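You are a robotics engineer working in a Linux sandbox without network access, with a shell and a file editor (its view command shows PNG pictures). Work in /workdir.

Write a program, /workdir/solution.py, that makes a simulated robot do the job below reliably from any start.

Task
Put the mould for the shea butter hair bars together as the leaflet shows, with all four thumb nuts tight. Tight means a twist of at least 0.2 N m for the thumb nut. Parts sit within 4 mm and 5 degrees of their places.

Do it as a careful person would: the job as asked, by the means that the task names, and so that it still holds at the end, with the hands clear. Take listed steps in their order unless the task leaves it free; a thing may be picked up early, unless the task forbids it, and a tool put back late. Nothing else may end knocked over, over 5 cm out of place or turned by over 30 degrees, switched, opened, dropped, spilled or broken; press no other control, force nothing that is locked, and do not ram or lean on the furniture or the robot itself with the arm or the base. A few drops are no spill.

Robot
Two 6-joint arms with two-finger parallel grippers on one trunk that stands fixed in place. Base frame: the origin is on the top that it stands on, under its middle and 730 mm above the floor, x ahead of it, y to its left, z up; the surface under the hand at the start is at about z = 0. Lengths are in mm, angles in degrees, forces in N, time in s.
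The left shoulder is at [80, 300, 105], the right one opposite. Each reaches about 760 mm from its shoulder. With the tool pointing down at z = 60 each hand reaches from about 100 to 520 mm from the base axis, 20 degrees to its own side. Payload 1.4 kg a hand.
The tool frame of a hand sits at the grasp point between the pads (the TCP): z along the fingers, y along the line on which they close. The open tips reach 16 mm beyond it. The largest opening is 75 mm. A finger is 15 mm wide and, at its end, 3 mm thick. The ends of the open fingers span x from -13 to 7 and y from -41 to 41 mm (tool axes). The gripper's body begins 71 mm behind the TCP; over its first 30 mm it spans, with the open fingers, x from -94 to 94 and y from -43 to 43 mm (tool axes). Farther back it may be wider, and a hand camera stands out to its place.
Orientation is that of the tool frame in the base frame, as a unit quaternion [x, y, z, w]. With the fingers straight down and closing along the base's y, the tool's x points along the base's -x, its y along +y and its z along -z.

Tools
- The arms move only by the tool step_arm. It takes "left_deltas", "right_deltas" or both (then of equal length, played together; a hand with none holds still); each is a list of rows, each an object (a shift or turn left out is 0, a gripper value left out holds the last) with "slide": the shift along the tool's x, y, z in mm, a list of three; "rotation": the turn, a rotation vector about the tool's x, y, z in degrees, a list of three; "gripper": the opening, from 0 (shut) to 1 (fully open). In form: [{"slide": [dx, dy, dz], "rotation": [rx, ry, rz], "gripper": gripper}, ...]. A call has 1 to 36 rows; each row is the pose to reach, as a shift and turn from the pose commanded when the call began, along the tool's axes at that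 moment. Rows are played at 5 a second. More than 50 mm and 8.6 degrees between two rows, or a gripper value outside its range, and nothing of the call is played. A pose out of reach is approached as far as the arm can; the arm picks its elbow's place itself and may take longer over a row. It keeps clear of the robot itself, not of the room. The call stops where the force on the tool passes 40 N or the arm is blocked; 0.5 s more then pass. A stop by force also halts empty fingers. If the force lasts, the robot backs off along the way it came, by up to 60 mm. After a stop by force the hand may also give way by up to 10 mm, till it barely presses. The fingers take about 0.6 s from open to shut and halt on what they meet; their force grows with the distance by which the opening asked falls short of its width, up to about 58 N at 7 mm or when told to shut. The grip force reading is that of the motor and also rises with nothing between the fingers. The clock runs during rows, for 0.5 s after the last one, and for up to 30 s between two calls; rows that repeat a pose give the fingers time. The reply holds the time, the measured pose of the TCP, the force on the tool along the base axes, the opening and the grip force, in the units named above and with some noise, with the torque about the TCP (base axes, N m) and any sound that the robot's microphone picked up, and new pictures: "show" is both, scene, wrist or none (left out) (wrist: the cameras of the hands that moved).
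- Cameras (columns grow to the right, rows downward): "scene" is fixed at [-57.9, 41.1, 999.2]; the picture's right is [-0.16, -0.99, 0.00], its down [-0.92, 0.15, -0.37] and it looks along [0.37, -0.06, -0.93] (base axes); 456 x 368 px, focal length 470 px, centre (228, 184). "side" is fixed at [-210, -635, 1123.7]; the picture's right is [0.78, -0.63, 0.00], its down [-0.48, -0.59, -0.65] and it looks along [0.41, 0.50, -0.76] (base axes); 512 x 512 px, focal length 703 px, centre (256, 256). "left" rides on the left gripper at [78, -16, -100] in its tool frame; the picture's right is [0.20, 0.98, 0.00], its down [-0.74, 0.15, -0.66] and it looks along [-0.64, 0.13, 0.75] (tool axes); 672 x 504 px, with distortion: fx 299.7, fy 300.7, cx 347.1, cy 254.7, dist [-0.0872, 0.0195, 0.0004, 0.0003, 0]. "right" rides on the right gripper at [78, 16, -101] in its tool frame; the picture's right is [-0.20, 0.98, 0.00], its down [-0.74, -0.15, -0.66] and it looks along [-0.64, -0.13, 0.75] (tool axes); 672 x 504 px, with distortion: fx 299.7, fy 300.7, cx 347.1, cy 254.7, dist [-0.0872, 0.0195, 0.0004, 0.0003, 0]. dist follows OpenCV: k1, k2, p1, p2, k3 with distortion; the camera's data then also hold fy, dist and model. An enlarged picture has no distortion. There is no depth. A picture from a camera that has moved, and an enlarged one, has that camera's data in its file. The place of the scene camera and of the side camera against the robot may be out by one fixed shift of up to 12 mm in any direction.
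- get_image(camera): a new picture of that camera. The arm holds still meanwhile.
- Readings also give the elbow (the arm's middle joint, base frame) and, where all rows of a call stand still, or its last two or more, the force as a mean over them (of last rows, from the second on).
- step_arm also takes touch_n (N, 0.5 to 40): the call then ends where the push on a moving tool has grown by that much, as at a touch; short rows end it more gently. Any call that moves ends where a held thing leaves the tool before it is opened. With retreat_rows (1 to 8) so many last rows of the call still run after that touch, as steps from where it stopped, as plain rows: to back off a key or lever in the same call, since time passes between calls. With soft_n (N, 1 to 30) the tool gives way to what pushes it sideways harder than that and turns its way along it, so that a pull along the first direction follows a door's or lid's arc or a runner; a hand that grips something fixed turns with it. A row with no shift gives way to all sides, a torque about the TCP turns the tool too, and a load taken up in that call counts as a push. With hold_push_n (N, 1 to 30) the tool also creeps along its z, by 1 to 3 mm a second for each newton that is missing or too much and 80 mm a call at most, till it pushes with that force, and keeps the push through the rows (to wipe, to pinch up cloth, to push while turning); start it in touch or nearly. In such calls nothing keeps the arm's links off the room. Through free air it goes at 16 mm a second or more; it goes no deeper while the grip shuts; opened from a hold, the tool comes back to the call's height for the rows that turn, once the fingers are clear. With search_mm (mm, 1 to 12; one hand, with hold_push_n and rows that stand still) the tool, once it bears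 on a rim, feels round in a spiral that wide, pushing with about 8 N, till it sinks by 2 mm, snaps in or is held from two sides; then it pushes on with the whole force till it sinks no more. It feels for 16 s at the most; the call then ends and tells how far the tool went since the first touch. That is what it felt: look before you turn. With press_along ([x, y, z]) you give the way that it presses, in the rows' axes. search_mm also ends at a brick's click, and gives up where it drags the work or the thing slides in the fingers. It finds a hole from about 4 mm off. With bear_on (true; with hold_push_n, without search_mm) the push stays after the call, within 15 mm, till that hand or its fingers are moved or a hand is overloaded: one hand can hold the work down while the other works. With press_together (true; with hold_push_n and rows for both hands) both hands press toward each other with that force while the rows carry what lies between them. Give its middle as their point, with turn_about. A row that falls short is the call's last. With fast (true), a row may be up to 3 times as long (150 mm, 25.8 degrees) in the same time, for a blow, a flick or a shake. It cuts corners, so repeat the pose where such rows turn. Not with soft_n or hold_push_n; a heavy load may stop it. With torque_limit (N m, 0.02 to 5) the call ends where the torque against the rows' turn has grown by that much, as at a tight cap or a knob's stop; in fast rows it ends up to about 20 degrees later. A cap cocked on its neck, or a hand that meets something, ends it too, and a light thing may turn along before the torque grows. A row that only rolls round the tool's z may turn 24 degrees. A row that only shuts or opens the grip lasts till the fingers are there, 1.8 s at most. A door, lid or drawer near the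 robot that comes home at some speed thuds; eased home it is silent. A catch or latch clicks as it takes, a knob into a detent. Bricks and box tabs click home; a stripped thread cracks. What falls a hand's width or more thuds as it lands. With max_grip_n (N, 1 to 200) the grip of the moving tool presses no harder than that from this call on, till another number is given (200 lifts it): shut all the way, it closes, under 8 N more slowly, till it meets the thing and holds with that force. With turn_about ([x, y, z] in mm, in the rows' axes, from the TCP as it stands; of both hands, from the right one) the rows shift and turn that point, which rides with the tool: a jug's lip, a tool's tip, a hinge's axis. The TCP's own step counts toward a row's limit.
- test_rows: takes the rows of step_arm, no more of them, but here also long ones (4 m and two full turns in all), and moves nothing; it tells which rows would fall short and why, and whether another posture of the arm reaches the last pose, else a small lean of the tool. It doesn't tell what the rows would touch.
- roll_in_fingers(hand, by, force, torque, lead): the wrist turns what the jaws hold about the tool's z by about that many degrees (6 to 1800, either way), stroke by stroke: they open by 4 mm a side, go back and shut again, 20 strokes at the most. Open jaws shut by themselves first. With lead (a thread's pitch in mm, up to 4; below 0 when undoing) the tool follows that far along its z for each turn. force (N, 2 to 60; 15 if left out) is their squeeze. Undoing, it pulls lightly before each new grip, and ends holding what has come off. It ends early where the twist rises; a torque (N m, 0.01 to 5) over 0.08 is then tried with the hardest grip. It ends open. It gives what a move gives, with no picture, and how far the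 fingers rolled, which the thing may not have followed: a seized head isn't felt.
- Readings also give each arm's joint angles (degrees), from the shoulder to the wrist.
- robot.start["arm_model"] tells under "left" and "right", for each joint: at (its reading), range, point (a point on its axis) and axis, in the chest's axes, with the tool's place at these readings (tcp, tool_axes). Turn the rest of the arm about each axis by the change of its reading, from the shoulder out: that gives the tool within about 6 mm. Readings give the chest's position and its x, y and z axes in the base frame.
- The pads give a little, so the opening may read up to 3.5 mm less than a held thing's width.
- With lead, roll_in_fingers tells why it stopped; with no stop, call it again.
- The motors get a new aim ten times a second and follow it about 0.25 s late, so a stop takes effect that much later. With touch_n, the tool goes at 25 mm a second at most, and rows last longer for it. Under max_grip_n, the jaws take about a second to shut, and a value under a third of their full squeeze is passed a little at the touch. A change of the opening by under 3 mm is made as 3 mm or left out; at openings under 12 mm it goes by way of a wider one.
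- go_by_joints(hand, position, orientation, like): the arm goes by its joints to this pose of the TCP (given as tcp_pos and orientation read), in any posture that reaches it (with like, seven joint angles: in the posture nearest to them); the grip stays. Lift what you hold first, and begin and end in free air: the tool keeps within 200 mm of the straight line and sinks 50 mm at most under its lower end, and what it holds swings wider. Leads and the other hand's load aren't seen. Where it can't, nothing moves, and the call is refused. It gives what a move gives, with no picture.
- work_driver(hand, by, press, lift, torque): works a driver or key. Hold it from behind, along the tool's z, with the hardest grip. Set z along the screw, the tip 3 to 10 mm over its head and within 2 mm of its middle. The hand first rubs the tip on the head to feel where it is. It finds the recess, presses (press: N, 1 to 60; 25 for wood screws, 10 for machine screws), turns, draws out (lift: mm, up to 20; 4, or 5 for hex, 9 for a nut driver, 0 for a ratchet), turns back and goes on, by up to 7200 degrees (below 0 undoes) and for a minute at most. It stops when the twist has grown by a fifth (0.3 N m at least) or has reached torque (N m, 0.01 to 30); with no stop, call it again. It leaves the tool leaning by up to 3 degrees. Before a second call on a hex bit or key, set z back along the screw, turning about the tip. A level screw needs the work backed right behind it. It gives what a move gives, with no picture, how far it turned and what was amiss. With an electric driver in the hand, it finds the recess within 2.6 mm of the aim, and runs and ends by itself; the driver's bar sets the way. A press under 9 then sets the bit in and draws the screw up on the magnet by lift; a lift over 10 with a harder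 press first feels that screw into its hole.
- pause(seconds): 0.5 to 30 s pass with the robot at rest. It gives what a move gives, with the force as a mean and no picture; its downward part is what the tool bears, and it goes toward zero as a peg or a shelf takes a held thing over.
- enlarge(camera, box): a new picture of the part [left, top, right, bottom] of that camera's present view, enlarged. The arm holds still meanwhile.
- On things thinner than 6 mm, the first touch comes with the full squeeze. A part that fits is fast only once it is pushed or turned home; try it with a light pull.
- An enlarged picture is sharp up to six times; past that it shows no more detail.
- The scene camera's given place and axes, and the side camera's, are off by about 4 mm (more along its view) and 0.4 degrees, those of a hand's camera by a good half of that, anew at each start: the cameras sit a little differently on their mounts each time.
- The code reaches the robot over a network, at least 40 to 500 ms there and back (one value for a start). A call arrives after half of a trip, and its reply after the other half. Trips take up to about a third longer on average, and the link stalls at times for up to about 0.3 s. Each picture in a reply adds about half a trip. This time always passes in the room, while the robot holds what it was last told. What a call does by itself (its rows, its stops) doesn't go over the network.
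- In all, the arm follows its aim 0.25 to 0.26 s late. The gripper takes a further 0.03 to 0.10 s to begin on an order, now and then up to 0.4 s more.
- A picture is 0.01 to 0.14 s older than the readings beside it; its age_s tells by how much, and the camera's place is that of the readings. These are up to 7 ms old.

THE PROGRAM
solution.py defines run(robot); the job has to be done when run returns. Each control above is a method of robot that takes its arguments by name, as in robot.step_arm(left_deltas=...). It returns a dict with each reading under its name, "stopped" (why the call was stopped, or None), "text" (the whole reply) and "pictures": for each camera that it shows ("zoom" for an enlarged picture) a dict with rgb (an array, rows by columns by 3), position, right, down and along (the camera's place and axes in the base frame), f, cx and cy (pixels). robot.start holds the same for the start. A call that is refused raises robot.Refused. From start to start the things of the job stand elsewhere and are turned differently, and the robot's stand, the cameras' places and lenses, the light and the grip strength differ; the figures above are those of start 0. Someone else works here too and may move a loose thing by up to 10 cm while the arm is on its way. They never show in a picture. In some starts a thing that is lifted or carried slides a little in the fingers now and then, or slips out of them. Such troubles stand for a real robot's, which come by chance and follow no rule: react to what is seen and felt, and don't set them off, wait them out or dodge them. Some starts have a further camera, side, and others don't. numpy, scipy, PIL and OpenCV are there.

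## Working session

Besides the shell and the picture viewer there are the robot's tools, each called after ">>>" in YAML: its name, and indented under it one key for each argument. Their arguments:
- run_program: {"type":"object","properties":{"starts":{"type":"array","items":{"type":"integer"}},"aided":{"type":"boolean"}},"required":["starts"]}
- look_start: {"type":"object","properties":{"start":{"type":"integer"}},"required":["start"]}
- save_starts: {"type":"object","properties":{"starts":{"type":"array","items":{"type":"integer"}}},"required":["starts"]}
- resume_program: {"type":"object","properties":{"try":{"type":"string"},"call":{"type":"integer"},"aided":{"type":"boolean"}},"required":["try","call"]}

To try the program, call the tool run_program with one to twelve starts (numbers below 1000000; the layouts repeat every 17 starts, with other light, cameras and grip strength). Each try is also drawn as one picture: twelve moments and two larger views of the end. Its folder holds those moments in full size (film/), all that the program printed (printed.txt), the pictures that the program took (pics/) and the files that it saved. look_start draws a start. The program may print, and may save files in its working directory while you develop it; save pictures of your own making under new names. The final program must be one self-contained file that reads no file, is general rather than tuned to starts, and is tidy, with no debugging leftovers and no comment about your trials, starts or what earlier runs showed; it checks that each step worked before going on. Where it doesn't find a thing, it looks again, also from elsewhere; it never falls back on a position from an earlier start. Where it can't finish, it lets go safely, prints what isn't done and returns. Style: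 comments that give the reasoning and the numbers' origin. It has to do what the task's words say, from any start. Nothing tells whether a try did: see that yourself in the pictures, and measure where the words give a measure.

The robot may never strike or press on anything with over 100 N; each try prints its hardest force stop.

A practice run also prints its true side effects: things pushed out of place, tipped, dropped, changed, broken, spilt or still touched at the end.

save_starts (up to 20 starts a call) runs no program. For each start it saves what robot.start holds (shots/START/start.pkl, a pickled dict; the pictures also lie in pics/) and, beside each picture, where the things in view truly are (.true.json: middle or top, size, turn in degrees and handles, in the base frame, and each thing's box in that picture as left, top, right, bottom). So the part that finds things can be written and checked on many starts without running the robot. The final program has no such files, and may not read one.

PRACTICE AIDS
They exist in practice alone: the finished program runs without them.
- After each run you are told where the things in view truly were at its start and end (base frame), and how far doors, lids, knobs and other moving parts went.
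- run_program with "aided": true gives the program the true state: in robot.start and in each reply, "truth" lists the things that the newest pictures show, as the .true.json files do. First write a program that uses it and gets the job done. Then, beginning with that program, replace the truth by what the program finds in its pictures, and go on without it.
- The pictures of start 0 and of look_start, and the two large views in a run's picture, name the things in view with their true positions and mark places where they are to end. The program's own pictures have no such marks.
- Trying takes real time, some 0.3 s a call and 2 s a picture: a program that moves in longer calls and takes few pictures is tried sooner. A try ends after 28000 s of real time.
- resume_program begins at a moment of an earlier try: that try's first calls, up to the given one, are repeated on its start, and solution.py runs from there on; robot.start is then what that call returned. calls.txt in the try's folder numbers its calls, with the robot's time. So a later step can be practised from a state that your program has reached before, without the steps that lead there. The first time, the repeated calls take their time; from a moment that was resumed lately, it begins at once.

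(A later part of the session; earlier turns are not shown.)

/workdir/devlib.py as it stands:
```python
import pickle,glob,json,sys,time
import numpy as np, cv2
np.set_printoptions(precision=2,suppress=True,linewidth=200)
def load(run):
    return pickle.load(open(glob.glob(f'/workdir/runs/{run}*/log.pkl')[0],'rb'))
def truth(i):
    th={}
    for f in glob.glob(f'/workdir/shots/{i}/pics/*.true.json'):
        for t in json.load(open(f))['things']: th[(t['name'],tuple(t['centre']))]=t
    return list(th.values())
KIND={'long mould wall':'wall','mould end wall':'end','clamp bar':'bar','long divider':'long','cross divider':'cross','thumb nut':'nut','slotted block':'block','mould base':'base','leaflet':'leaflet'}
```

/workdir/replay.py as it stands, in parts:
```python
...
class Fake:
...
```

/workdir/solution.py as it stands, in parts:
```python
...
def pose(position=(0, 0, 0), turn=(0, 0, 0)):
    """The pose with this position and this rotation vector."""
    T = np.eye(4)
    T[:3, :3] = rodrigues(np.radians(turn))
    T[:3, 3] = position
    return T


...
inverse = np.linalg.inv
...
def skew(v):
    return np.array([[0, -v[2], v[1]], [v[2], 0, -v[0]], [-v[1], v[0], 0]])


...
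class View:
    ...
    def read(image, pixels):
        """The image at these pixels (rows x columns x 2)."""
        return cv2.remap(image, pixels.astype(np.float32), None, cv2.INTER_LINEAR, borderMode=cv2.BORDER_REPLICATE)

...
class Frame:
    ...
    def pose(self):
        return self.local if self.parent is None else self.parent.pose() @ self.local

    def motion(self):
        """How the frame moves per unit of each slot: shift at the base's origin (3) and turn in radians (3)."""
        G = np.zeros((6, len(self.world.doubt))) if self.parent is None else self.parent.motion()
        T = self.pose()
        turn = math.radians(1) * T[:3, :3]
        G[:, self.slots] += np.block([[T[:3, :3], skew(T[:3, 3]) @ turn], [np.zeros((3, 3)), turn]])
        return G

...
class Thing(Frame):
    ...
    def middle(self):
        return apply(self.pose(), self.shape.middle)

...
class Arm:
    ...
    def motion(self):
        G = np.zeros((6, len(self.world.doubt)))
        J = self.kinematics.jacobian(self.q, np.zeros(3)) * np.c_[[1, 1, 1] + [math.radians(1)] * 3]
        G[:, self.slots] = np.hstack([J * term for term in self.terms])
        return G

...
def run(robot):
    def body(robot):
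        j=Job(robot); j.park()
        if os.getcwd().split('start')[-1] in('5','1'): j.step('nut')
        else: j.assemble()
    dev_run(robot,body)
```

```bash
cd /workdir && grep -v "  view\|in hand" runs/014_start0/log.txt | cut -c1-200 | awk '/CHECKPOINT nut/{f=1} f' | head -90
```

```text
 334  674.8 CHECKPOINT nut
 335  674.8 test_rows -> every row is in reach
 335  674.8 plan nut left cost 3.3 spot 0 margin 6 grasp [-0.4 -0.3 19. ] [ 0.  0. -1.]
 340  688.3 near [-0.6  0.6  1.3] [ 0.1  0.1 -0.1]
 342  691.9 at grasp [-0.3  0.1 -0.3] [-0.   0.2 -0.4]
 348  705.8 line up [ 7.6 -0.4 -0. ] [-2.  -5.4  0.1] height 30.0 worst 7.59 leeway 3.9
 351  710.5 line up [ 0.8 -0.4 -0. ] [ 0.3 -0.3 -0.5] height 6.6 worst 0.92 leeway 3.8
 354  715.5 line up [-0.5  0.1 -0. ] [ 0.6 -0.  -0.8] height 7.0 worst 0.53 leeway 3.6
 357  720.2 dipped -1.5 [-0.6  0.2  6. ]
 361  732.6 turned [ 0.3 -0.6  5.9] lag [ 0.1  0.6  0.3 -0.1 -0.1 -0.8]
 364  737.0 pulled [ 0.1 -0.4  5.3]
 368  747.3 stroke 0 arc 240 nut [-0.2  0.1  5. ] hand [-1.  -0.8 22.4] base [304.2 -24.6   7.1] 89.4
 369  752.5 width 26.3 force 12.2
 370  758.5 lag [-0.   0.2  0.1  0.1 -0.4 -1.2] F [-1.1, 1.4, 0.1] M [-0.1, -0.01, 0.06] width 26.3
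 374  766.4 stroke 1 arc 240 nut [-0.3  0.   4.5] hand [ 0.1 -1.2 21.3] base [304.2 -24.8   7.1] 89.3
 375  771.6 width 26.6 force 6.5
 376  778.1 lag [ 0.1  0.1  0.   0.2 -0.3 -0.9] F [0.2, -0.1, -0.5] M [-0.05, -0.09, 0.08] width 26.3
 380  786.0 stroke 2 arc 240 nut [-0.4  0.   3.9] hand [-0.8 -0.8 21.7] base [304.2 -24.7   7.1] 89.3
 381  791.2 width 26.3 force 11.9
 382  797.2 lag [ 0.   0.4 -0.3  0.5 -0.4 -0.9] F [-0.5, 2.2, 0.1] M [-0.11, -0.07, 0.05] width 26.3
 386  805.1 stroke 3 arc 240 nut [-0.4  0.   3.1] hand [ 0.3  0.  21.4] base [304.4 -24.7   7.1] 89.3
 387  810.2 width 26.3 force 12.2
 388  816.2 lag [-0.   0.   0.1  0.1 -0.5 -1.1] F [0.3, 0.0, 0.4] M [-0.04, -0.1, 0.1] width 26.3
 392  824.1 stroke 4 arc 240 nut [-0.4  0.   2.6] hand [-0.6 -0.4 21.1] base [304.8 -24.6   7.1] 89.3
 393  829.0 width 26.3 force 12.4
 394  835.0 lag [ 0.   0.1  0.   0.2 -0.5 -0.8] F [0.4, 0.2, -0.1] M [-0.11, -0.11, 0.03] width 26.3
 398  842.9 stroke 5 arc 240 nut [-0.5  0.   2.1] hand [-0.3 -1.2 21.2] base [304.8 -24.7   7.1] 89.3
 399  848.0 width 26.3 force 12.1
 400  854.0 lag [ 0.   0.4 -0.3  0.5 -0.2 -0.9] F [-0.5, 1.1, 0.7] M [-0.12, -0.05, 0.07] width 26.3
 404  861.9 stroke 6 arc 240 nut [-0.5  0.   1.3] hand [-0.3  0.2 21.6] base [304.9 -24.6   7.1] 89.3
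 405  867.2 width 26.3 force 14.5
 406  873.3 lag [ 0.1  0.3 -0.1  0.3 -0.2 -0.8] F [-0.9, 1.2, -0.4] M [-0.12, -0.06, 0.03] width 26.3
 408  876.5 twist [-0.5 -0.6  0.9 -0.2 -0.2 -3.7] F [5.7, -6.4, 2.6] M [0.32, 0.27, 0.08] width 25.5
 409  878.1 twist [-0.1 -0.6  0.8 -0.3 -0.1 -3.3] F [4.3, -6.4, 1.3] M [0.42, 0.13, 0.13] width 25.5
 410  879.7 twist [-0.1 -0.7  1.  -0.5 -0.  -3.3] F [5.1, -6.4, 2.4] M [0.43, 0.22, 0.09] width 25.5
 414  887.8 stroke 7 arc 240 nut [-0.6  0.   0.8] hand [ 0.1 -0.5 21.9] base [304.3 -25.1   7.1] 89.2
 415  892.9 width 26.3 force 11.7
 416  899.0 lag [ 0.   0.4 -0.2  0.2 -0.2 -1. ] F [-1.0, 2.0, 0.1] M [-0.1, -0.05, 0.07] width 25.9
 418  902.2 twist [-0.4 -0.7  1.1 -0.5 -0.1 -3.3] F [5.2, -6.6, 1.9] M [0.36, 0.18, 0.1] width 25.5
 419  903.8 twist [-0.1 -0.8  1.1 -0.6  0.  -3.3] F [4.7, -7.4, 2.0] M [0.44, 0.1, 0.11] width 25.5
 420  905.4 twist [-0.1 -0.8  1.2 -0.7  0.  -3.4] F [2.8, -5.1, 0.0] M [0.39, 0.01, 0.07] width 25.5
 424  913.5 stroke 8 arc 240 nut [-0.6 -0.   0.1] hand [-1.   0.2 22.1] base [304.5 -24.9   7.1] 89.2
 425  918.7 width 24.8 force 8.0
 426  924.7 lag [ 0.7  0.1  0.3  0.4 -2.1 -1.5] F [2.2, -2.0, 1.3] M [-0.09, -0.05, 0.15] width 25.5
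 428  927.9 twist [-0.5 -0.5  0.7 -0.5 -0.2 -1.7] F [4.3, -4.6, 0.9] M [0.0, -0.1, 0.32] width 24.8
 429  929.5 twist [-0.3 -0.7  0.9 -0.8 -0.5 -1.4] F [4.8, -5.5, 2.3] M [0.01, -0.07, 0.34] width 24.8
 430  931.7 step_arm -> left joints allow a turn about the tool's z of: [0.0, -230.0] | stopped in row 4 (left hand): the held thing left the tool; the commanded pose is now the measured one
 430  931.7 TROUBLE the left arm stopped: stopped in row 4 (left hand): the held thing left the tool; the commanded pose is now the measured one
 430  931.7 CHECKPOINT nut
 430  931.7 plan nut right cost 3.6 spot 0 margin 6 grasp [-0.1 -0.5 19. ] [ 0.  0. -1.]
 439  959.6 near [1.2 1.9 2.9] [ 0.4  0.3 -0.2]
 441  962.7 at grasp [-2.   1.4  0.3] [ 0.2  0.4 -0.2]
 443  966.3 at grasp [-0.9 -0.3  0.6] [-0.3  0.1  0. ]
 449  981.0 line up [ 0.8  3.  -0. ] [ 7.5 -1.7 -0.4] height 32.0 worst 3.14 leeway 2.9
 452  985.2 line up [ 0.4  0.5 -0. ] [-0.   0.2 -0.3] height 5.2 worst 0.64 leeway 3.0
 455  989.5 dipped 0.0 [-2.4  0.1  7.2]
 455  989.5 Traceback (most recent call last):
  File "solution.py", line 216, in dev_run
    try: body(Rec(robot))
         ~~~~^^^^^^^^^^^^
  File "solution.py", line 1992, in body
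    else: j.assemble()
          ~~~~~~~~~~^^
  File "solution.py", line 1981, in assemble
    self.step(kind)
    ~~~~~~~~~^^^^^^
  File "solution.py", line 1971, in step
    self.insert(arm, place)
    ~~~~~~~~~~~^^^^^^^^^^^^
  File "solution.py", line 1869, in insert
    if self.catch_thread(arm, place):
       ~~~~~~~~~~~~~~~~~^^^^^^^^^^^^
  File "solution.py", line 1913, in catch_thread
    arm.follow([*q[::3], q[-1]], free=False)
                         ~^^^^
IndexError: index -1 is out of bounds for axis 0 with size 0
```

```bash
cd /workdir && grep -v "  view\|in hand" runs/014_start3/log.txt | cut -c1-200 | awk '/CHECKPOINT nut/{f=1} f' | grep -v "^  *File\|^    " | head -90
```

```text
 364  613.6 CHECKPOINT nut
 364  613.6 plan nut left cost 3.3 spot 0 margin 6 grasp [-0.5  0.2 19. ] [ 0. -0. -1.]
 369  625.0 near [-1.2 -0.1 -0.1] [ 0.4 -0.2 -0.3]
 371  628.1 at grasp [-0.6 -0.3  0.3] [ 0.  0. -0.]
 377  641.2 line up [-0.   1.4 -0. ] [-3.5 -2.3  0.1] height 27.8 worst 1.37 leeway 5.2
 380  644.8 line up [-0.5 -1.3 -0. ] [-0.1 -0.2 -0.3] height 6.3 worst 1.36 leeway 5.1
 383  648.9 line up [-0.  -0.5 -0. ] [ 0.1 -0.4 -0.2] height 6.6 worst 0.53 leeway 5.1
 386  652.3 dipped -1.3 [-0.1  0.   6.4]
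 390  663.4 turned [ 0.7 -0.5  5.3] lag [-0.2  0.4  0.7 -0.5  0.  -1.5]
 393  666.6 pulled [ 0.7 -0.5  5.3]
 397  675.4 stroke 0 arc 240 nut [ 0.  -0.1  5.7] hand [-1.8 -0.5 23.4] base [ 298.4 -119.1    6.9] 89.6
 398  679.4 width 25.8 force 13.3
 399  685.2 lag [-0.   0.8 -0.2  0.3 -0.  -1. ] F [-1.2, 0.7, -0.6] M [-0.13, 0.02, 0.09] width 24.6
 403  692.6 stroke 1 arc 240 nut [-0.  -0.2  5.2] hand [ 1.6 -1.1 21. ] base [ 297.8 -119.3    6.9] 89.5
 404  696.5 width 24.9 force 11.0
 405  702.4 lag [-0.1  0.4 -0.1  0.1  0.1 -1. ] F [-1.7, 1.7, -0.3] M [-0.15, 0.0, 0.03] width 24.9
 409  709.8 stroke 2 arc 240 nut [-0.  -0.2  4.5] hand [ 0.3 -0.3 21. ] base [ 297.6 -119.3    6.9] 89.4
 410  714.0 width 24.6 force 13.0
 411  719.8 lag [ 0.1  0.4 -0.2  0.3  0.  -1.1] F [-0.8, 0.9, -0.1] M [-0.11, -0.02, 0.07] width 24.6
 415  727.2 stroke 3 arc 240 nut [-0.  -0.1  3.9] hand [ 0.5 -0.5 21.7] base [ 298.  -119.1    6.9] 89.5
 416  731.4 width 24.6 force 13.1
 417  737.2 lag [ 0.   0.4 -0.1  0.3  0.1 -1.1] F [0.0, 1.3, -0.1] M [-0.16, 0.02, 0.09] width 24.6
 421  744.7 stroke 4 arc 240 nut [-0.  -0.1  3.3] hand [ 1.1 -0.7 21.1] base [ 297.8 -119.2    6.9] 89.5
 422  748.8 width 24.6 force 13.4
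 423  754.7 lag [ 0.   0.4 -0.2  0.3 -0.  -1. ] F [-0.1, 0.3, -0.1] M [-0.2, -0.03, 0.11] width 24.6
 427  762.1 stroke 5 arc 240 nut [-0.1 -0.1  2.7] hand [ 0.7 -0.  21.3] base [ 297.5 -119.4    6.9] 89.4
 428  766.1 width 24.9 force 11.7
 429  772.0 lag [ 0.1  0.6 -0.4  0.5  0.  -0.7] F [-0.8, 0.3, -0.4] M [-0.06, -0.01, 0.06] width 24.9
 433  779.4 stroke 6 arc 240 nut [-0.1 -0.1  2. ] hand [ 1.3  0.1 20.7] base [ 297.7 -119.2    6.9] 89.4
 434  783.3 width 24.9 force 10.5
 435  789.1 lag [ 0.1  0.2 -0.   0.1  0.1 -0.8] F [-0.2, 0.3, 0.0] M [-0.03, 0.03, 0.05] width 24.9
 439  796.5 stroke 7 arc 240 nut [-0.1 -0.1  1.5] hand [ 0.8  0.4 21.3] base [ 297.9 -119.     6.9] 89.5
 440  800.8 width 24.6 force 12.6
 441  806.7 lag [ 0.   0.3  0.   0.1  0.1 -1. ] F [-0.3, 0.3, -0.8] M [-0.15, 0.03, 0.09] width 24.6
 443  809.5 twist [-0.2 -0.9  1.2 -0.7 -0.  -3.5] F [2.9, -8.4, 2.4] M [0.44, 0.03, 0.07] width 24.1
 444  810.9 twist [-0.1 -0.4  0.5 -0.1 -0.  -2.9] F [2.1, -8.5, 2.9] M [0.29, -0.04, 0.08] width 24.1
 445  812.3 twist [-0.1 -0.4  0.6 -0.1  0.  -2.9] F [1.8, -7.2, 1.5] M [0.24, 0.0, 0.12] width 24.1
 446  813.7 twist [-0.2 -0.5  0.7 -0.3 -0.1 -2.6] F [0.8, -7.7, 2.3] M [0.3, -0.07, 0.06] width 24.1
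 450  821.3 stroke 8 arc 240 nut [-0.1 -0.1  0.8] hand [-0.2 -0.4 21.2] base [ 298.1 -118.9    6.9] 89.5
 451  825.2 width 26.0 force 13.0
 452  831.5 step_arm -> left joints allow a turn about the tool's z of: [10.0, -230.0] | stopped in row 25 (left hand): the held thing left the tool; the commanded pose is now the measured one
 452  831.5 TROUBLE the left arm stopped: stopped in row 25 (left hand): the held thing left the tool; the commanded pose is now the measured one
 452  831.5 CHECKPOINT nut
 452  831.5 plan nut right cost 4.1 spot 0 margin 6 grasp [ 0.5 -0.2 19. ] [-0.  0. -1.]
 462  860.9 near [0.6 0.5 2.7] [-0.4  0.3 -0.2]
 464  863.6 at grasp [0.  0.7 2. ] [ 0.7  0.1 -0. ]
 470  875.0 line up [ 4.1 -1.  -0.1] [ 6.  -6.8 -0.1] height 28.9 worst 4.22 leeway 3.8
 473  878.8 line up [ 0.5  0.  -0. ] [ 0.4  0.1 -0.2] height 6.5 worst 0.50 leeway 3.7
 476  883.5 dipped -1.8 [-0.1 -0.9  6. ]
 476  883.5 Traceback (most recent call last):
IndexError: index -1 is out of bounds for axis 0 with size 0
```

```bash
cd /workdir && cat runs/014_start6/log.txt | cut -c1-220 | head -120
```

```text
   4   17.9 CHECKPOINT wall
  10   24.6   view find le154/98/80 bl130/85/95 ba161/94/100 cr21/98/0 cr21/92/0 cr21/78/0 en26/82/2 en27/91/1 lo34/46/0 wa47/97/100 wa104/97/99 ba61/99/99 ba64/97/100 nu30/100/99 nu30/100/99 nu31/98/100 nu31/93/99
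  10   24.6 plan wall left cost 2.3 spot 0 margin 6 grasp [-23.3   0.   42. ] [ 0.2  0.  -1. ]
  12   45.4   view right ba144/94/100 en8/100/100 en5/100/100 lo9/99/100 wa91/99/98 wa40/100/99 ba28/100/99 ba23/97/100 nu15/100/96 nu12/95/95 nu13/100/95 nu15/100/95
  14   52.3   view left wa75/94/100 ba72/100/100 ba42/100/100
  16   56.1   view left wa85/97/100 ba107/99/100 ba38/100/100
  16   56.1 near [ 3.8  2.4 -0.5] [-0.2 -0.7 -0.6]
  18   59.4   view left wa91/97/100 ba121/100/100 ba33/99/100
  18   59.4 at grasp [-1.2  1.6 -0.5] [0.1 0.3 0.3]
  20   63.0   view left wa91/96/100 ba120/99/100 ba31/100/100
  20   63.0 at grasp [-0.8  0.  -0.4] [-0.4  0.2 -0.3]
  25   76.2 in hand 1.0 mm 1.0 deg, match 0.95
  26   76.2   view watch ba244/94/90 wa64/46/25
  26   76.2   view own ba70/25/99 wa67/95/99
  26   76.2 line up [-0.5  1.8  0. ] [-1.3 -0.4 -0. ] height 42.6 worst 1.94 leeway 8.2
  28   80.2 in hand 0.1 mm 0.2 deg, match 0.95
  29   80.2   view watch ba235/94/86 wa109/59/3
  29   80.2   view own ba75/24/99 wa68/95/99
  29   80.2 line up [-3.1 -4.  -0. ] [-0.2  0.1 -0.8] height 5.5 worst 6.55 leeway 8.4
  31   83.7 in hand 0.1 mm 0.1 deg, match 0.97
  32   83.7   view watch ba235/96/81 wa88/55/23
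  32   83.7   view own ba74/29/93 wa68/96/99
  32   83.7 line up [ 0.2 -0.5 -0. ] [-0.3  0.1 -0.1] height 5.9 worst 0.67 leeway 8.4
  34   87.9 in hand 0.1 mm 0.0 deg, match 0.98
  35   87.9   view watch ba225/95/83 wa90/41/7
  35   87.9   view own ba75/32/100 wa68/97/99
  35   87.9 dipped -5.7 [-0.7 -0.7 59.1]
  37   94.8 in hand 1.1 mm 0.9 deg, match 0.99
  38   94.8   view watch ba230/92/79 wa86/51/4
  38   94.8   view own ba93/37/100 wa55/98/100
  38   94.8 lowered [ 3.5 -1.2  4.8] 5.5
  40   98.4 in hand 0.8 mm 0.5 deg, match 0.95
  41   98.4   view watch ba235/89/83 wa85/61/3
  41   98.4   view own ba93/35/100 wa53/94/99
  41   98.4 lowered [3.2 0.2 5.1] 6.5
  43  102.0 in hand 0.4 mm 0.3 deg, match 0.99
  44  102.0   view watch ba235/89/84 wa86/70/0
  44  102.0   view own ba94/38/100 wa54/99/99
  44  102.0 lowered [ 3.5 -0.3  5.2] 6.9
  48  108.2   view watch ba248/96/83 wa124/66/3
  48  108.2   view own ba111/30/100 wa79/99/100
  48  108.2 placed [0.2 0.  3.3] [-0.2 -0.8  0.1] match 0.99
  48  108.2 TROUBLE the wall does not sit in its place
  48  108.2 CHECKPOINT wall
  48  108.2 plan wall right cost 5.7 spot 0 margin 6 grasp [41.7  0.  42. ] [ 0.2  0.  -1. ]
  51  119.2   view left bl55/54/85 ba101/24/100 cr17/11/0 cr17/66/90 cr17/98/93 en11/62/3 en11/47/92 lo20/39/24 wa57/17/73 wa33/89/100 ba5/100/100 ba25/20/32 nu28/7/39 nu32/24/33 nu29/19/34
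  51  119.2   view again ba101/52/94 wa89/42/80
  54  130.8   view right ba124/15/56 wa77/98/98 wa71/29/66 ba20/100/99 ba59/94/91 nu29/99/58 nu24/100/37 nu21/100/98 nu11/84/11
  56  135.3   view right ba139/16/60 wa65/99/100 wa56/21/76 ba52/64/69 nu22/78/72
  56  135.3 near [1.4 1.5 2.4] [0.3 0.3 0.2]
  58  139.4   view right ba127/30/62 wa68/15/73 wa42/25/88 ba27/34/41 nu18/75/72
  58  139.4   view again wa137/32/85
  58  139.4   view refind le154/98/80 ba127/30/62 wa42/25/88 ba27/34/41 nu18/75/72
  58  139.4 TROUBLE the wall is not where it was
  58  139.4 CHECKPOINT wall
  66  161.0   view find le153/85/84 bl130/86/100 ba127/33/73 cr19/93/100 cr19/93/100 cr19/100/100 en28/99/100 en27/94/99 lo40/94/99 wa95/43/89 wa92/32/23 ba61/99/99 ba64/97/100 nu30/100/99 nu30/100/99 nu32/98/100 nu31/94
  66  161.0 plan wall right cost 1.2 spot 0 margin 6 grasp [-3.3  0.  42. ] [ 0.2  0.  -1. ]
  68  172.2   view left bl55/56/85 ba101/55/94 cr17/5/0 cr17/88/92 cr17/92/92 en11/58/1 en11/58/92 lo20/38/23 wa76/19/88 wa92/41/77 ba2/100/100 ba22/24/20 nu26/24/34 nu32/6/25 nu32/12/17
  71  183.2   view right ba147/22/55 wa55/45/88 wa112/27/64 ba19/78/79 nu19/94/69 nu5/77/100 nu7/0/100
  73  187.4   view right ba94/39/53 wa69/46/83 wa98/29/76 ba12/49/9 nu3/0/100
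  73  187.4 near [-1.   0.4 -1.3] [-0.2 -0.5  0.1]
  75  191.4   view right ba74/33/54 wa79/44/80 wa67/15/80 ba5/4/0
  75  191.4 at grasp [-1.2 -1.1 -0.5] [-0.2 -0.   0.1]
  77  195.7 TROUBLE the fingers shut to 0.0 mm on the wall
  77  195.7 CHECKPOINT wall
  77  195.7 plan wall right cost 1.2 spot 0 margin 6 grasp [-3.3  0.  42. ] [ 0.2  0.  -1. ]
  80  200.7   view right ba145/37/56 wa56/46/88 wa115/28/60 ba18/73/72 nu18/93/72 nu3/100/100 nu6/6/100
  82  205.0   view right ba94/50/55 wa69/48/83 wa101/31/76 ba11/36/0
  82  205.0 near [ 1.  -1.1 -0.5] [0.1 0.3 0.4]
  84  209.2   view right ba72/26/54 wa77/45/81 wa65/13/71 ba5/31/0
  84  209.2 at grasp [ 0.2  0.5 -0. ] [ 0.4 -0.  -0.4]
  86  213.7 TROUBLE the fingers shut to 0.0 mm on the wall
  86  213.7 Traceback (most recent call last):
  File "solution.py", line 216, in dev_run
    try: body(Rec(robot))
         ~~~~^^^^^^^^^^^^
  File "solution.py", line 1992, in body
    else: j.assemble()
          ~~~~~~~~~~^^
  File "solution.py", line 1981, in assemble
    self.step(kind)
    ~~~~~~~~~^^^^^^
  File "solution.py", line 1969, in step
    self.pick(arm, part, grasp)
    ~~~~~~~~~^^^^^^^^^^^^^^^^^^
  File "solution.py", line 1777, in pick
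    raise Trouble(f"the fingers shut to {width:.1f} mm on the {kind}")
<run_path>.Trouble: the fingers shut to 0.0 mm on the wall
```

```bash
cd /workdir && ls runs/014_start6 | head -80 | tr '\n' ' '; cat mont.py; python3 mont.py /tmp/m.png 2 1.0 runs/014_start6/o0032w.jpg runs/014_start6/o0032.jpg runs/014_start6/o0048w.jpg runs/014_start6/o0048.jpg
```

```text
calls.txt ck0004.pkl ck0048.pkl ck0058.pkl ck0077.pkl film film.png log.pkl log.txt o0010.jpg o0012.jpg o0014.jpg o0016.jpg o0018.jpg o0020.jpg o0026.jpg o0026w.jpg o0029.jpg o0029w.jpg o0032.jpg o0032w.jpg o0035.jpg o0035w.jpg o0038.jpg o0038w.jpg o0041.jpg o0041w.jpg o0044.jpg o0044w.jpg o0048.jpg o0048w.jpg o0051.jpg o0051a.jpg o0054.jpg o0056.jpg o0058.jpg o0058a.jpg o0058r.jpg o0066.jpg o0068.jpg o0071.jpg o0073.jpg o0075.jpg o0080.jpg o0082.jpg o0084.jpg pics printed.txt solution.py start.pkl import sys
from PIL import Image
def mont(files,out,cols=3,scale=1.0):
    ims=[Image.open(f).convert('RGB') if isinstance(f,str) else Image.fromarray(f) for f in files]
    ims=[i.resize((int(i.width*scale),int(i.height*scale)),Image.LANCZOS) for i in ims]
    W=max(i.width for i in ims);H=max(i.height for i in ims)
    rows=(len(ims)+cols-1)//cols
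    m=Image.new('RGB',(W*cols,H*rows))
    for j,im in enumerate(ims): m.paste(im,((j%cols)*W,(j//cols)*H))
    m.save(out)
if __name__=='__main__':
    mont(sys.argv[4:],sys.argv[1],int(sys.argv[2]),float(sys.argv[3]))
```

View /tmp/m.png

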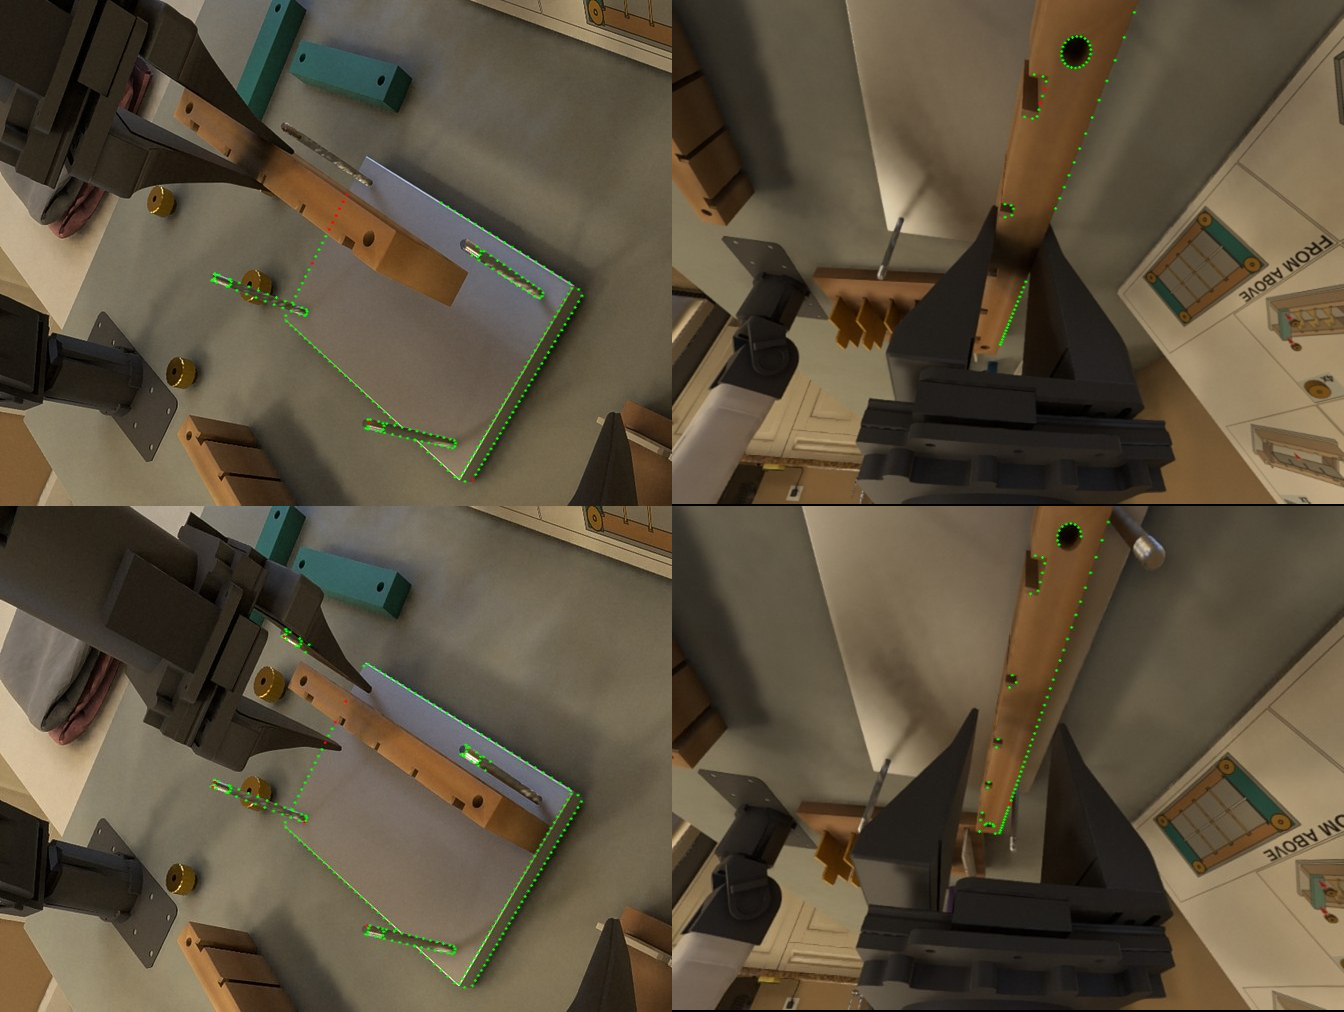

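```bash
cd /workdir && python3 mont.py /tmp/m.png 2 1.0 runs/014_start6/o0054.jpg runs/014_start6/o0056.jpg runs/014_start6/o0058.jpg runs/014_start6/o0073.jpg; cat replay.py; sed -n 50,60p runs/014_start6/calls.txt | cut -c1-200
```

```text
# offline replay of a recorded try with the current solution.py: python3 replay.py RUNDIR [last call]
from devlib import *
import os,re
from PIL import Image
class Diverged(BaseException): pass
class Fake:
    class Refused(Exception): pass
    def __init__(s,d,last=10**9):
        s.d=os.path.abspath(d); s.last=last; s.i=0
        s.replies=pickle.load(open(d+'/log.pkl','rb'))[1]
        n=int(d.rstrip('/').split('start')[1].split('_')[0]); 
        s.start=pickle.load(open(f'/workdir/shots/{n}/start.pkl','rb')) if os.path.exists(f'/workdir/shots/{n}/start.pkl') else None
        if os.path.exists(d+'/start.pkl'): s.start=pickle.load(open(d+'/start.pkl','rb')); s.start['pictures']={os.path.basename(f)[4:-5]:s.pic(f) for f in glob.glob(s.d+'/pics/000_*.json') if 'true' not in f}
        s.pics=sorted([f for f in glob.glob(s.d+'/pics/*.json') if not os.path.basename(f).startswith('000') and 'true' not in f],key=lambda f:int(os.path.basename(f).split('_')[0]))
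    def pic(s,f):
        p=json.load(open(f)); p['rgb']=np.array(Image.open(f[:-5]+'.png').convert('RGB')); return p
    def __getattr__(s,name):
        def call(**k):
            if s.i>=min(len(s.replies),s.last) or s.replies[s.i][0]!=name: raise Diverged(s.i,name)
            r=dict(s.replies[s.i][2])
            if name in('get_image','enlarge'):
                f=s.pics[sum(x[0] in('get_image','enlarge') for x in s.replies[:s.i])]; r['pictures']={os.path.basename(f).split('_')[1][:-5]:s.pic(f)}
            s.i+=1; return r
        return call
if __name__=='__main__':
    F=Fake(sys.argv[1],int(sys.argv[2]) if len(sys.argv)>2 else 10**9)
    exec(open('solution.py').read())
    os.makedirs('/tmp/rp',exist_ok=True); os.system('rm -f /tmp/rp/*'); os.chdir('/tmp/rp')
    DEV['keep']=[]
    try: run(F)
    except Diverged as e: print('diverged',e)
50 119.2 s step_arm
51 119.5 s get_image
52 128.4 s step_arm
53 130.8 s step_arm
54 131.1 s get_image
55 135.3 s step_arm
56 135.6 s get_image
57 139.4 s step_arm
58 139.7 s get_image
59 148.0 s step_arm
60 151.0 s step_arm
```

View /tmp/m.png

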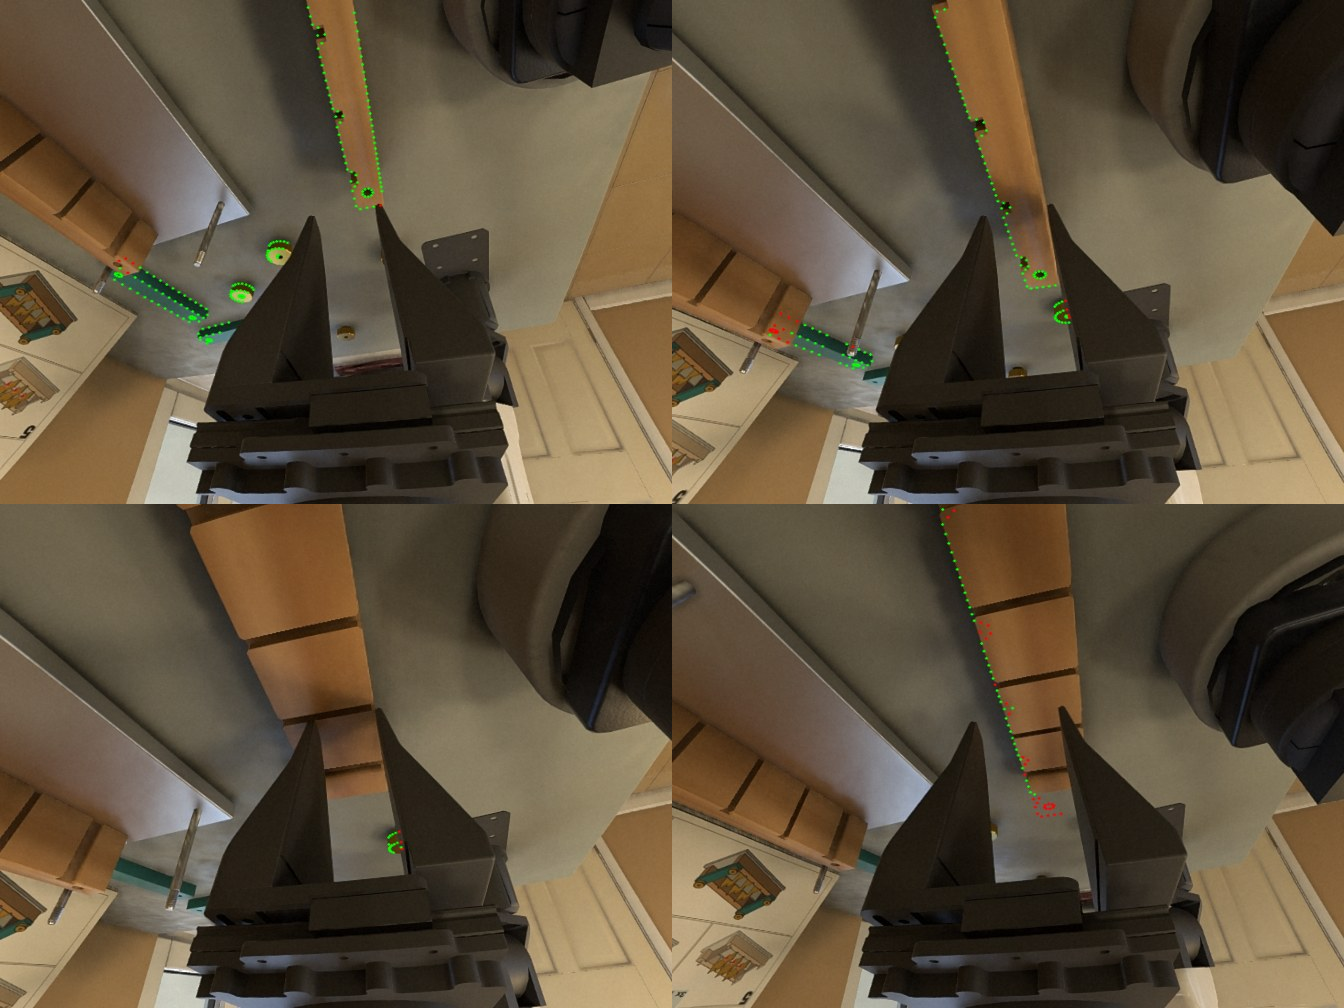

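```bash
cd /workdir && cat > an3.py <<'E'
import pickle,sys,numpy as np
np.set_printoptions(precision=1,suppress=True,linewidth=200)
d=sys.argv[1]; a,b=int(sys.argv[2]),int(sys.argv[3])
LOG,rep,keep=pickle.load(open(d+'/log.pkl','rb'))
for i in range(a-1,b):
    n,k,r=rep[i]
    h='left' if 'left_deltas' in k or k.get('hand')=='left' or k.get('camera')=='left' else 'right'
    print(i+1,n,h,r.get('time_s'),r.get(h+'_tcp_pos'),r.get(h+'_joint angles'),'F',r.get(h+'_contact_force'),'M',r.get(h+'_moment'),'w',r.get(h+'_width'),r.get(h+'_finger_force'),r.get('stopped'))
    if len(sys.argv)>4 and n=='step_arm':
        for row in k[h+'_deltas']: print('     ',np.array(row['slide']),np.array(row['rotation']),row.get('gripper'))
        print('    ',[l for l in r['text'].split('\n') if not l.startswith(('left_','right_','chest','time_s'))])
E
python3 an3.py runs/014_start6 53 58 1; python3 -c "
from PIL import Image
im=Image.open('runs/014_start6/film.png'); print(im.size)"; ls runs/014_start6/film
```

```text
53 step_arm right 130.8 [125.0, 46.8, 126.3] [79.8, 19.3, 0.0, 80.8, 71.0, 90.2, -2.4] F [1.4, 2.2, 0.4] M [0.01, -0.03, 0.0] w 28.0 0.0 None
      [-0.9 12.7  1.8] [ 0.8 -0.4 -5.5] 0.3685393218994141
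      [-1.5 25.6  3.4] [  1.6  -0.7 -11. ] 0.3685393218994141
      [-1.6 39.   4.8] [  2.4  -1.1 -16.5] 0.3685393218994141
      [-1.3 54.   6.2] [  3.3  -1.6 -22.5] 0.3685393218994141
      [-0.9 62.4  6.8] [  3.7  -1.9 -25.8] 0.3685393218994141
      [-0.6 66.6  7.1] [  4.   -2.1 -27.4] 0.3685393218994141
      [-0.6 66.6  7.1] [  4.   -2.1 -27.4] 0.3685393218994141
      [ 8.8 60.9  0.8] [  3.1  -1.  -25.3] 0.3685393218994141
     ["right joints allow a turn about the tool's z of: [120.0, -120.0]"]
54 get_image right None None None F None M None w None None None
55 step_arm right 135.3 [116.9, 31.5, 68.4] [80.3, 16.1, 0.0, 98.2, 56.4, 89.6, -1.4] F [-0.6, -1.7, -0.4] M [0.01, -0.01, -0.04] w 28.0 0.1 None
      [-2.9  7.9 -3.8] [-0.8 -1.7 -0.1] None
      [ 2.2 11.3 -1.9] [-1.4 -2.3 -0. ] None
      [ 7.8 12.8  1.1] [-1.7 -2.5  0.1] None
      [13.6 14.2  4.2] [-2.  -2.7  0.1] None
      [17.6  4.8 29.6] [-0.8  0.5  0.1] None
      [19.2  4.8 36.9] [-0.8  0.5  0.1] None
      [20.5  4.9 44.3] [-0.8  0.5  0.1] None
      [22.1  4.9 51.6] [-0.8  0.5  0.1] None
      [23.6  5.  59.7] [-0.8  0.5  0.1] None
      [24.5  5.  64.1] [-0.8  0.5  0.1] None
      [25.   5.  66.2] [-0.8  0.5  0.1] None
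      [25.   5.  66.2] [-0.8  0.5  0.1] None
      [21.6  4.9 52.6] [-0.7 -0.9  0. ] None
     ["right joints allow a turn about the tool's z of: [120.0, -120.0]"]
56 get_image right None None None F None M None w None None None
57 step_arm right 139.4 [117.3, 31.4, 41.1] [79.6, 17.6, 0.0, 102.6, 50.7, 88.2, -1.9] F [0.9, 1.1, -0.4] M [-0.04, 0.08, 0.01] w 28.0 0.1 None
      [ 3.6 -1.1 12. ] [-0.6  1.3  0.2] None
      [ 4.8 -2.  17.7] [-0.8  1.5  0.2] None
      [ 5.4 -2.2 20.8] [-0.8  1.5  0.1] None
      [ 5.9 -2.4 23.9] [-0.9  1.4  0.1] None
      [ 6.4 -2.6 27. ] [-0.9  1.4  0.1] None
      [ 7.  -2.8 30.1] [-1.   1.3  0.1] None
      [ 7.5 -3.  33.2] [-1.   1.3  0. ] None
      [ 8.  -3.2 36.3] [-1.1  1.2 -0. ] None
      [ 8.3 -3.4 38. ] [-1.1  1.2 -0. ] None
      [ 8.5 -3.4 39. ] [-1.1  1.2 -0. ] None
      [ 8.6 -3.5 39.4] [-1.1  1.2 -0. ] None
      [ 8.6 -3.5 39.4] [-1.1  1.2 -0. ] None
      [ 4.3 -0.2 26.8] [-0.1 -0.1  0.1] None
     ["right joints allow a turn about the tool's z of: [120.0, -70.0]"]
58 get_image right None None None F None M None w None None None
(1280, 1000)
00_0s.png
01_18s.png
02_45s.png
03_59s.png
04_72s.png
05_84s.png
06_108s.png
07_128s.png
08_148s.png
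09_172s.png
10_194s.png
11_214s.png
```

```bash
cd /workdir && cat > an4.py <<'E'
from replay import *
F=Fake(sys.argv[1],int(sys.argv[2]))
src=open(sys.argv[1]+'/solution.py').read()
exec(src)
os.makedirs('/tmp/rp',exist_ok=True); os.system('rm -f /tmp/rp/*'); os.chdir('/tmp/rp')
_m=measure
def measure(world,view,things):
    a=[x for x in world.arms if x.held]
    def rep(tag):
        if a:
            base=[t for t in world.things if t.kind=='base'][0]; h=a[0].held
            G=h.motion()-base.motion(); p=h.pose()[:3,3]
            J=G[:3]-skew(p)@G[3:]
            print(DEV['calls'],tag,'rel',(inverse(base.pose())@h.pose())[:3,3],'sd',np.sqrt(np.diag(J@world.doubt@J.T)))
    rep('before'); _m(world,view,things); rep('after')
    print(DEV['calls'],[ (x.name,x.errors[0],x.errors[1],x.camera.local[:3,3]) for x in world.arms], [(t.kind,t.middle()) for t in world.things if t.kind=='base'])
try: run(F)
except Diverged as e: print('diverged',e)
E
python3 an4.py runs/014_start6 30 2>&1 | tail -22 | cut -c1-330; python3 - <<'E'
import json,glob
for f in sorted(glob.glob('/workdir/shots/6/pics/*scene.true.json')):
    for t in json.load(open(f)): print({k:t[k] for k in t if k in('name','middle','turn','top')})
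E
```

```text
18 [('left', array([-2.1, -1.1,  1.3, -2.2, -0.5,  0.6]), array([ 0. , -0.2,  0.1, -0.1, -0. , -0. ]), array([  79.6,  -15.7, -101.9])), ('right', array([ 0.8, -1.8,  1.7, -1. , -0.4,  0.9]), array([ 0. , -0.3,  0.3,  0. , -0. ,  0. ]), array([  77.9,   15.6, -100.2]))] [('base', array([299.1,  -9.9,   7. ]))]
20 [('left', array([-2.1, -1. ,  1.2, -2.1, -0.5,  0.6]), array([ 0. , -0.2,  0. , -0.1,  0. , -0. ]), array([  79.6,  -15.7, -101.9])), ('right', array([ 0.8, -1.8,  1.7, -1. , -0.4,  0.9]), array([ 0. , -0.3,  0.3,  0. , -0. ,  0. ]), array([  77.9,   15.6, -100.2]))] [('base', array([299.1,  -9.9,   7. ]))]
25 before rel [ -2.4 -56.1 123.8] sd [2.7 6.5 6.4]
25 after rel [ -1.4 -56.2 123.2] sd [2.2 2.2 1.7]
25 [('left', array([-2.1, -1. ,  1.2, -2.1, -0.4,  0.6]), array([ 0. , -0.2,  0. , -0.1,  0. , -0. ]), array([  79.6,  -15.6, -102. ])), ('right', array([ 0.8, -1.8,  1.7, -1. , -0.4,  0.9]), array([ 0. , -0.3,  0.3,  0. , -0. ,  0. ]), array([  77.9,   15.6, -100.2]))] [('base', array([299.1,  -9.9,   7. ]))]
26 before rel [ -2.4 -56.1 123.8] sd [2.7 2.6 2.4]
26 after rel [ -2.4 -56.1 123.8] sd [2.7 2.6 2.4]
26 [('left', array([-2.1, -1. ,  1.2, -2.1, -0.5,  0.6]), array([ 0. , -0.2,  0. , -0.1,  0. , -0. ]), array([  79.6,  -15.7, -101.9])), ('right', array([ 0.8, -1.8,  1.7, -1. , -0.4,  0.9]), array([ 0. , -0.3,  0.3,  0. , -0. ,  0. ]), array([  77.9,   15.6, -100.3]))] [('base', array([299.1,  -9.9,   7. ]))]
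26 before rel [ -2.4 -56.1 123.8] sd [2.7 2.6 2.4]
26 after rel [ -2.  -55.9 123.5] sd [2.2 2.  1.7]
26 [('left', array([-2.1, -1. ,  1.3, -2.1, -0.4,  0.6]), array([ 0. , -0.2,  0.1, -0.1,  0. , -0. ]), array([  79.3,  -15.6, -101.9])), ('right', array([ 0.8, -1.8,  1.7, -1. , -0.4,  0.9]), array([ 0. , -0.3,  0.3,  0. , -0. ,  0. ]), array([  77.9,   15.6, -100.3]))] [('base', array([299.1,  -9.9,   7. ]))]
28 before rel [  3.6 -58.5  86.6] sd [2.2 6.3 6.2]
28 after rel [  3.8 -58.5  86.4] sd [2.2 2.  1.7]
28 [('left', array([-2.1, -1. ,  1.3, -2.1, -0.4,  0.6]), array([ 0. , -0.2,  0.1, -0.1,  0. , -0. ]), array([  79.2,  -15.6, -101.9])), ('right', array([ 0.8, -1.8,  1.7, -1. , -0.4,  0.9]), array([ 0. , -0.3,  0.3,  0. , -0. ,  0. ]), array([  77.9,   15.6, -100.2]))] [('base', array([299.1,  -9.9,   7. ]))]
29 before rel [  3.6 -58.5  86.6] sd [2.2 2.  1.8]
29 after rel [  3.6 -58.5  86.6] sd [2.2 2.  1.8]
29 [('left', array([-2.1, -1. ,  1.3, -2.1, -0.4,  0.6]), array([ 0. , -0.2,  0.1, -0.1,  0. , -0. ]), array([  79.3,  -15.6, -101.9])), ('right', array([ 0.8, -1.8,  1.7, -1. , -0.4,  0.9]), array([ 0. , -0.3,  0.3,  0. , -0. ,  0. ]), array([  77.9,   15.6, -100.3]))] [('base', array([299.1,  -9.9,   7. ]))]
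29 before rel [  3.6 -58.5  86.6] sd [2.2 2.  1.8]
29 after rel [  3.8 -58.5  86.4] sd [2.2 2.  1.7]
29 [('left', array([-2.1, -1. ,  1.3, -2.1, -0.4,  0.6]), array([ 0. , -0.2,  0.1, -0.1,  0. ,  0. ]), array([  79.2,  -15.6, -102. ])), ('right', array([ 0.8, -1.8,  1.7, -1. , -0.4,  0.9]), array([ 0. , -0.3,  0.3,  0. , -0. ,  0. ]), array([  77.9,   15.6, -100.2]))] [('base', array([299.1,  -9.9,   7. ]))]
calls 30 time 83.7 cpu 18
diverged (30, 'get_image')
{}
{}
```

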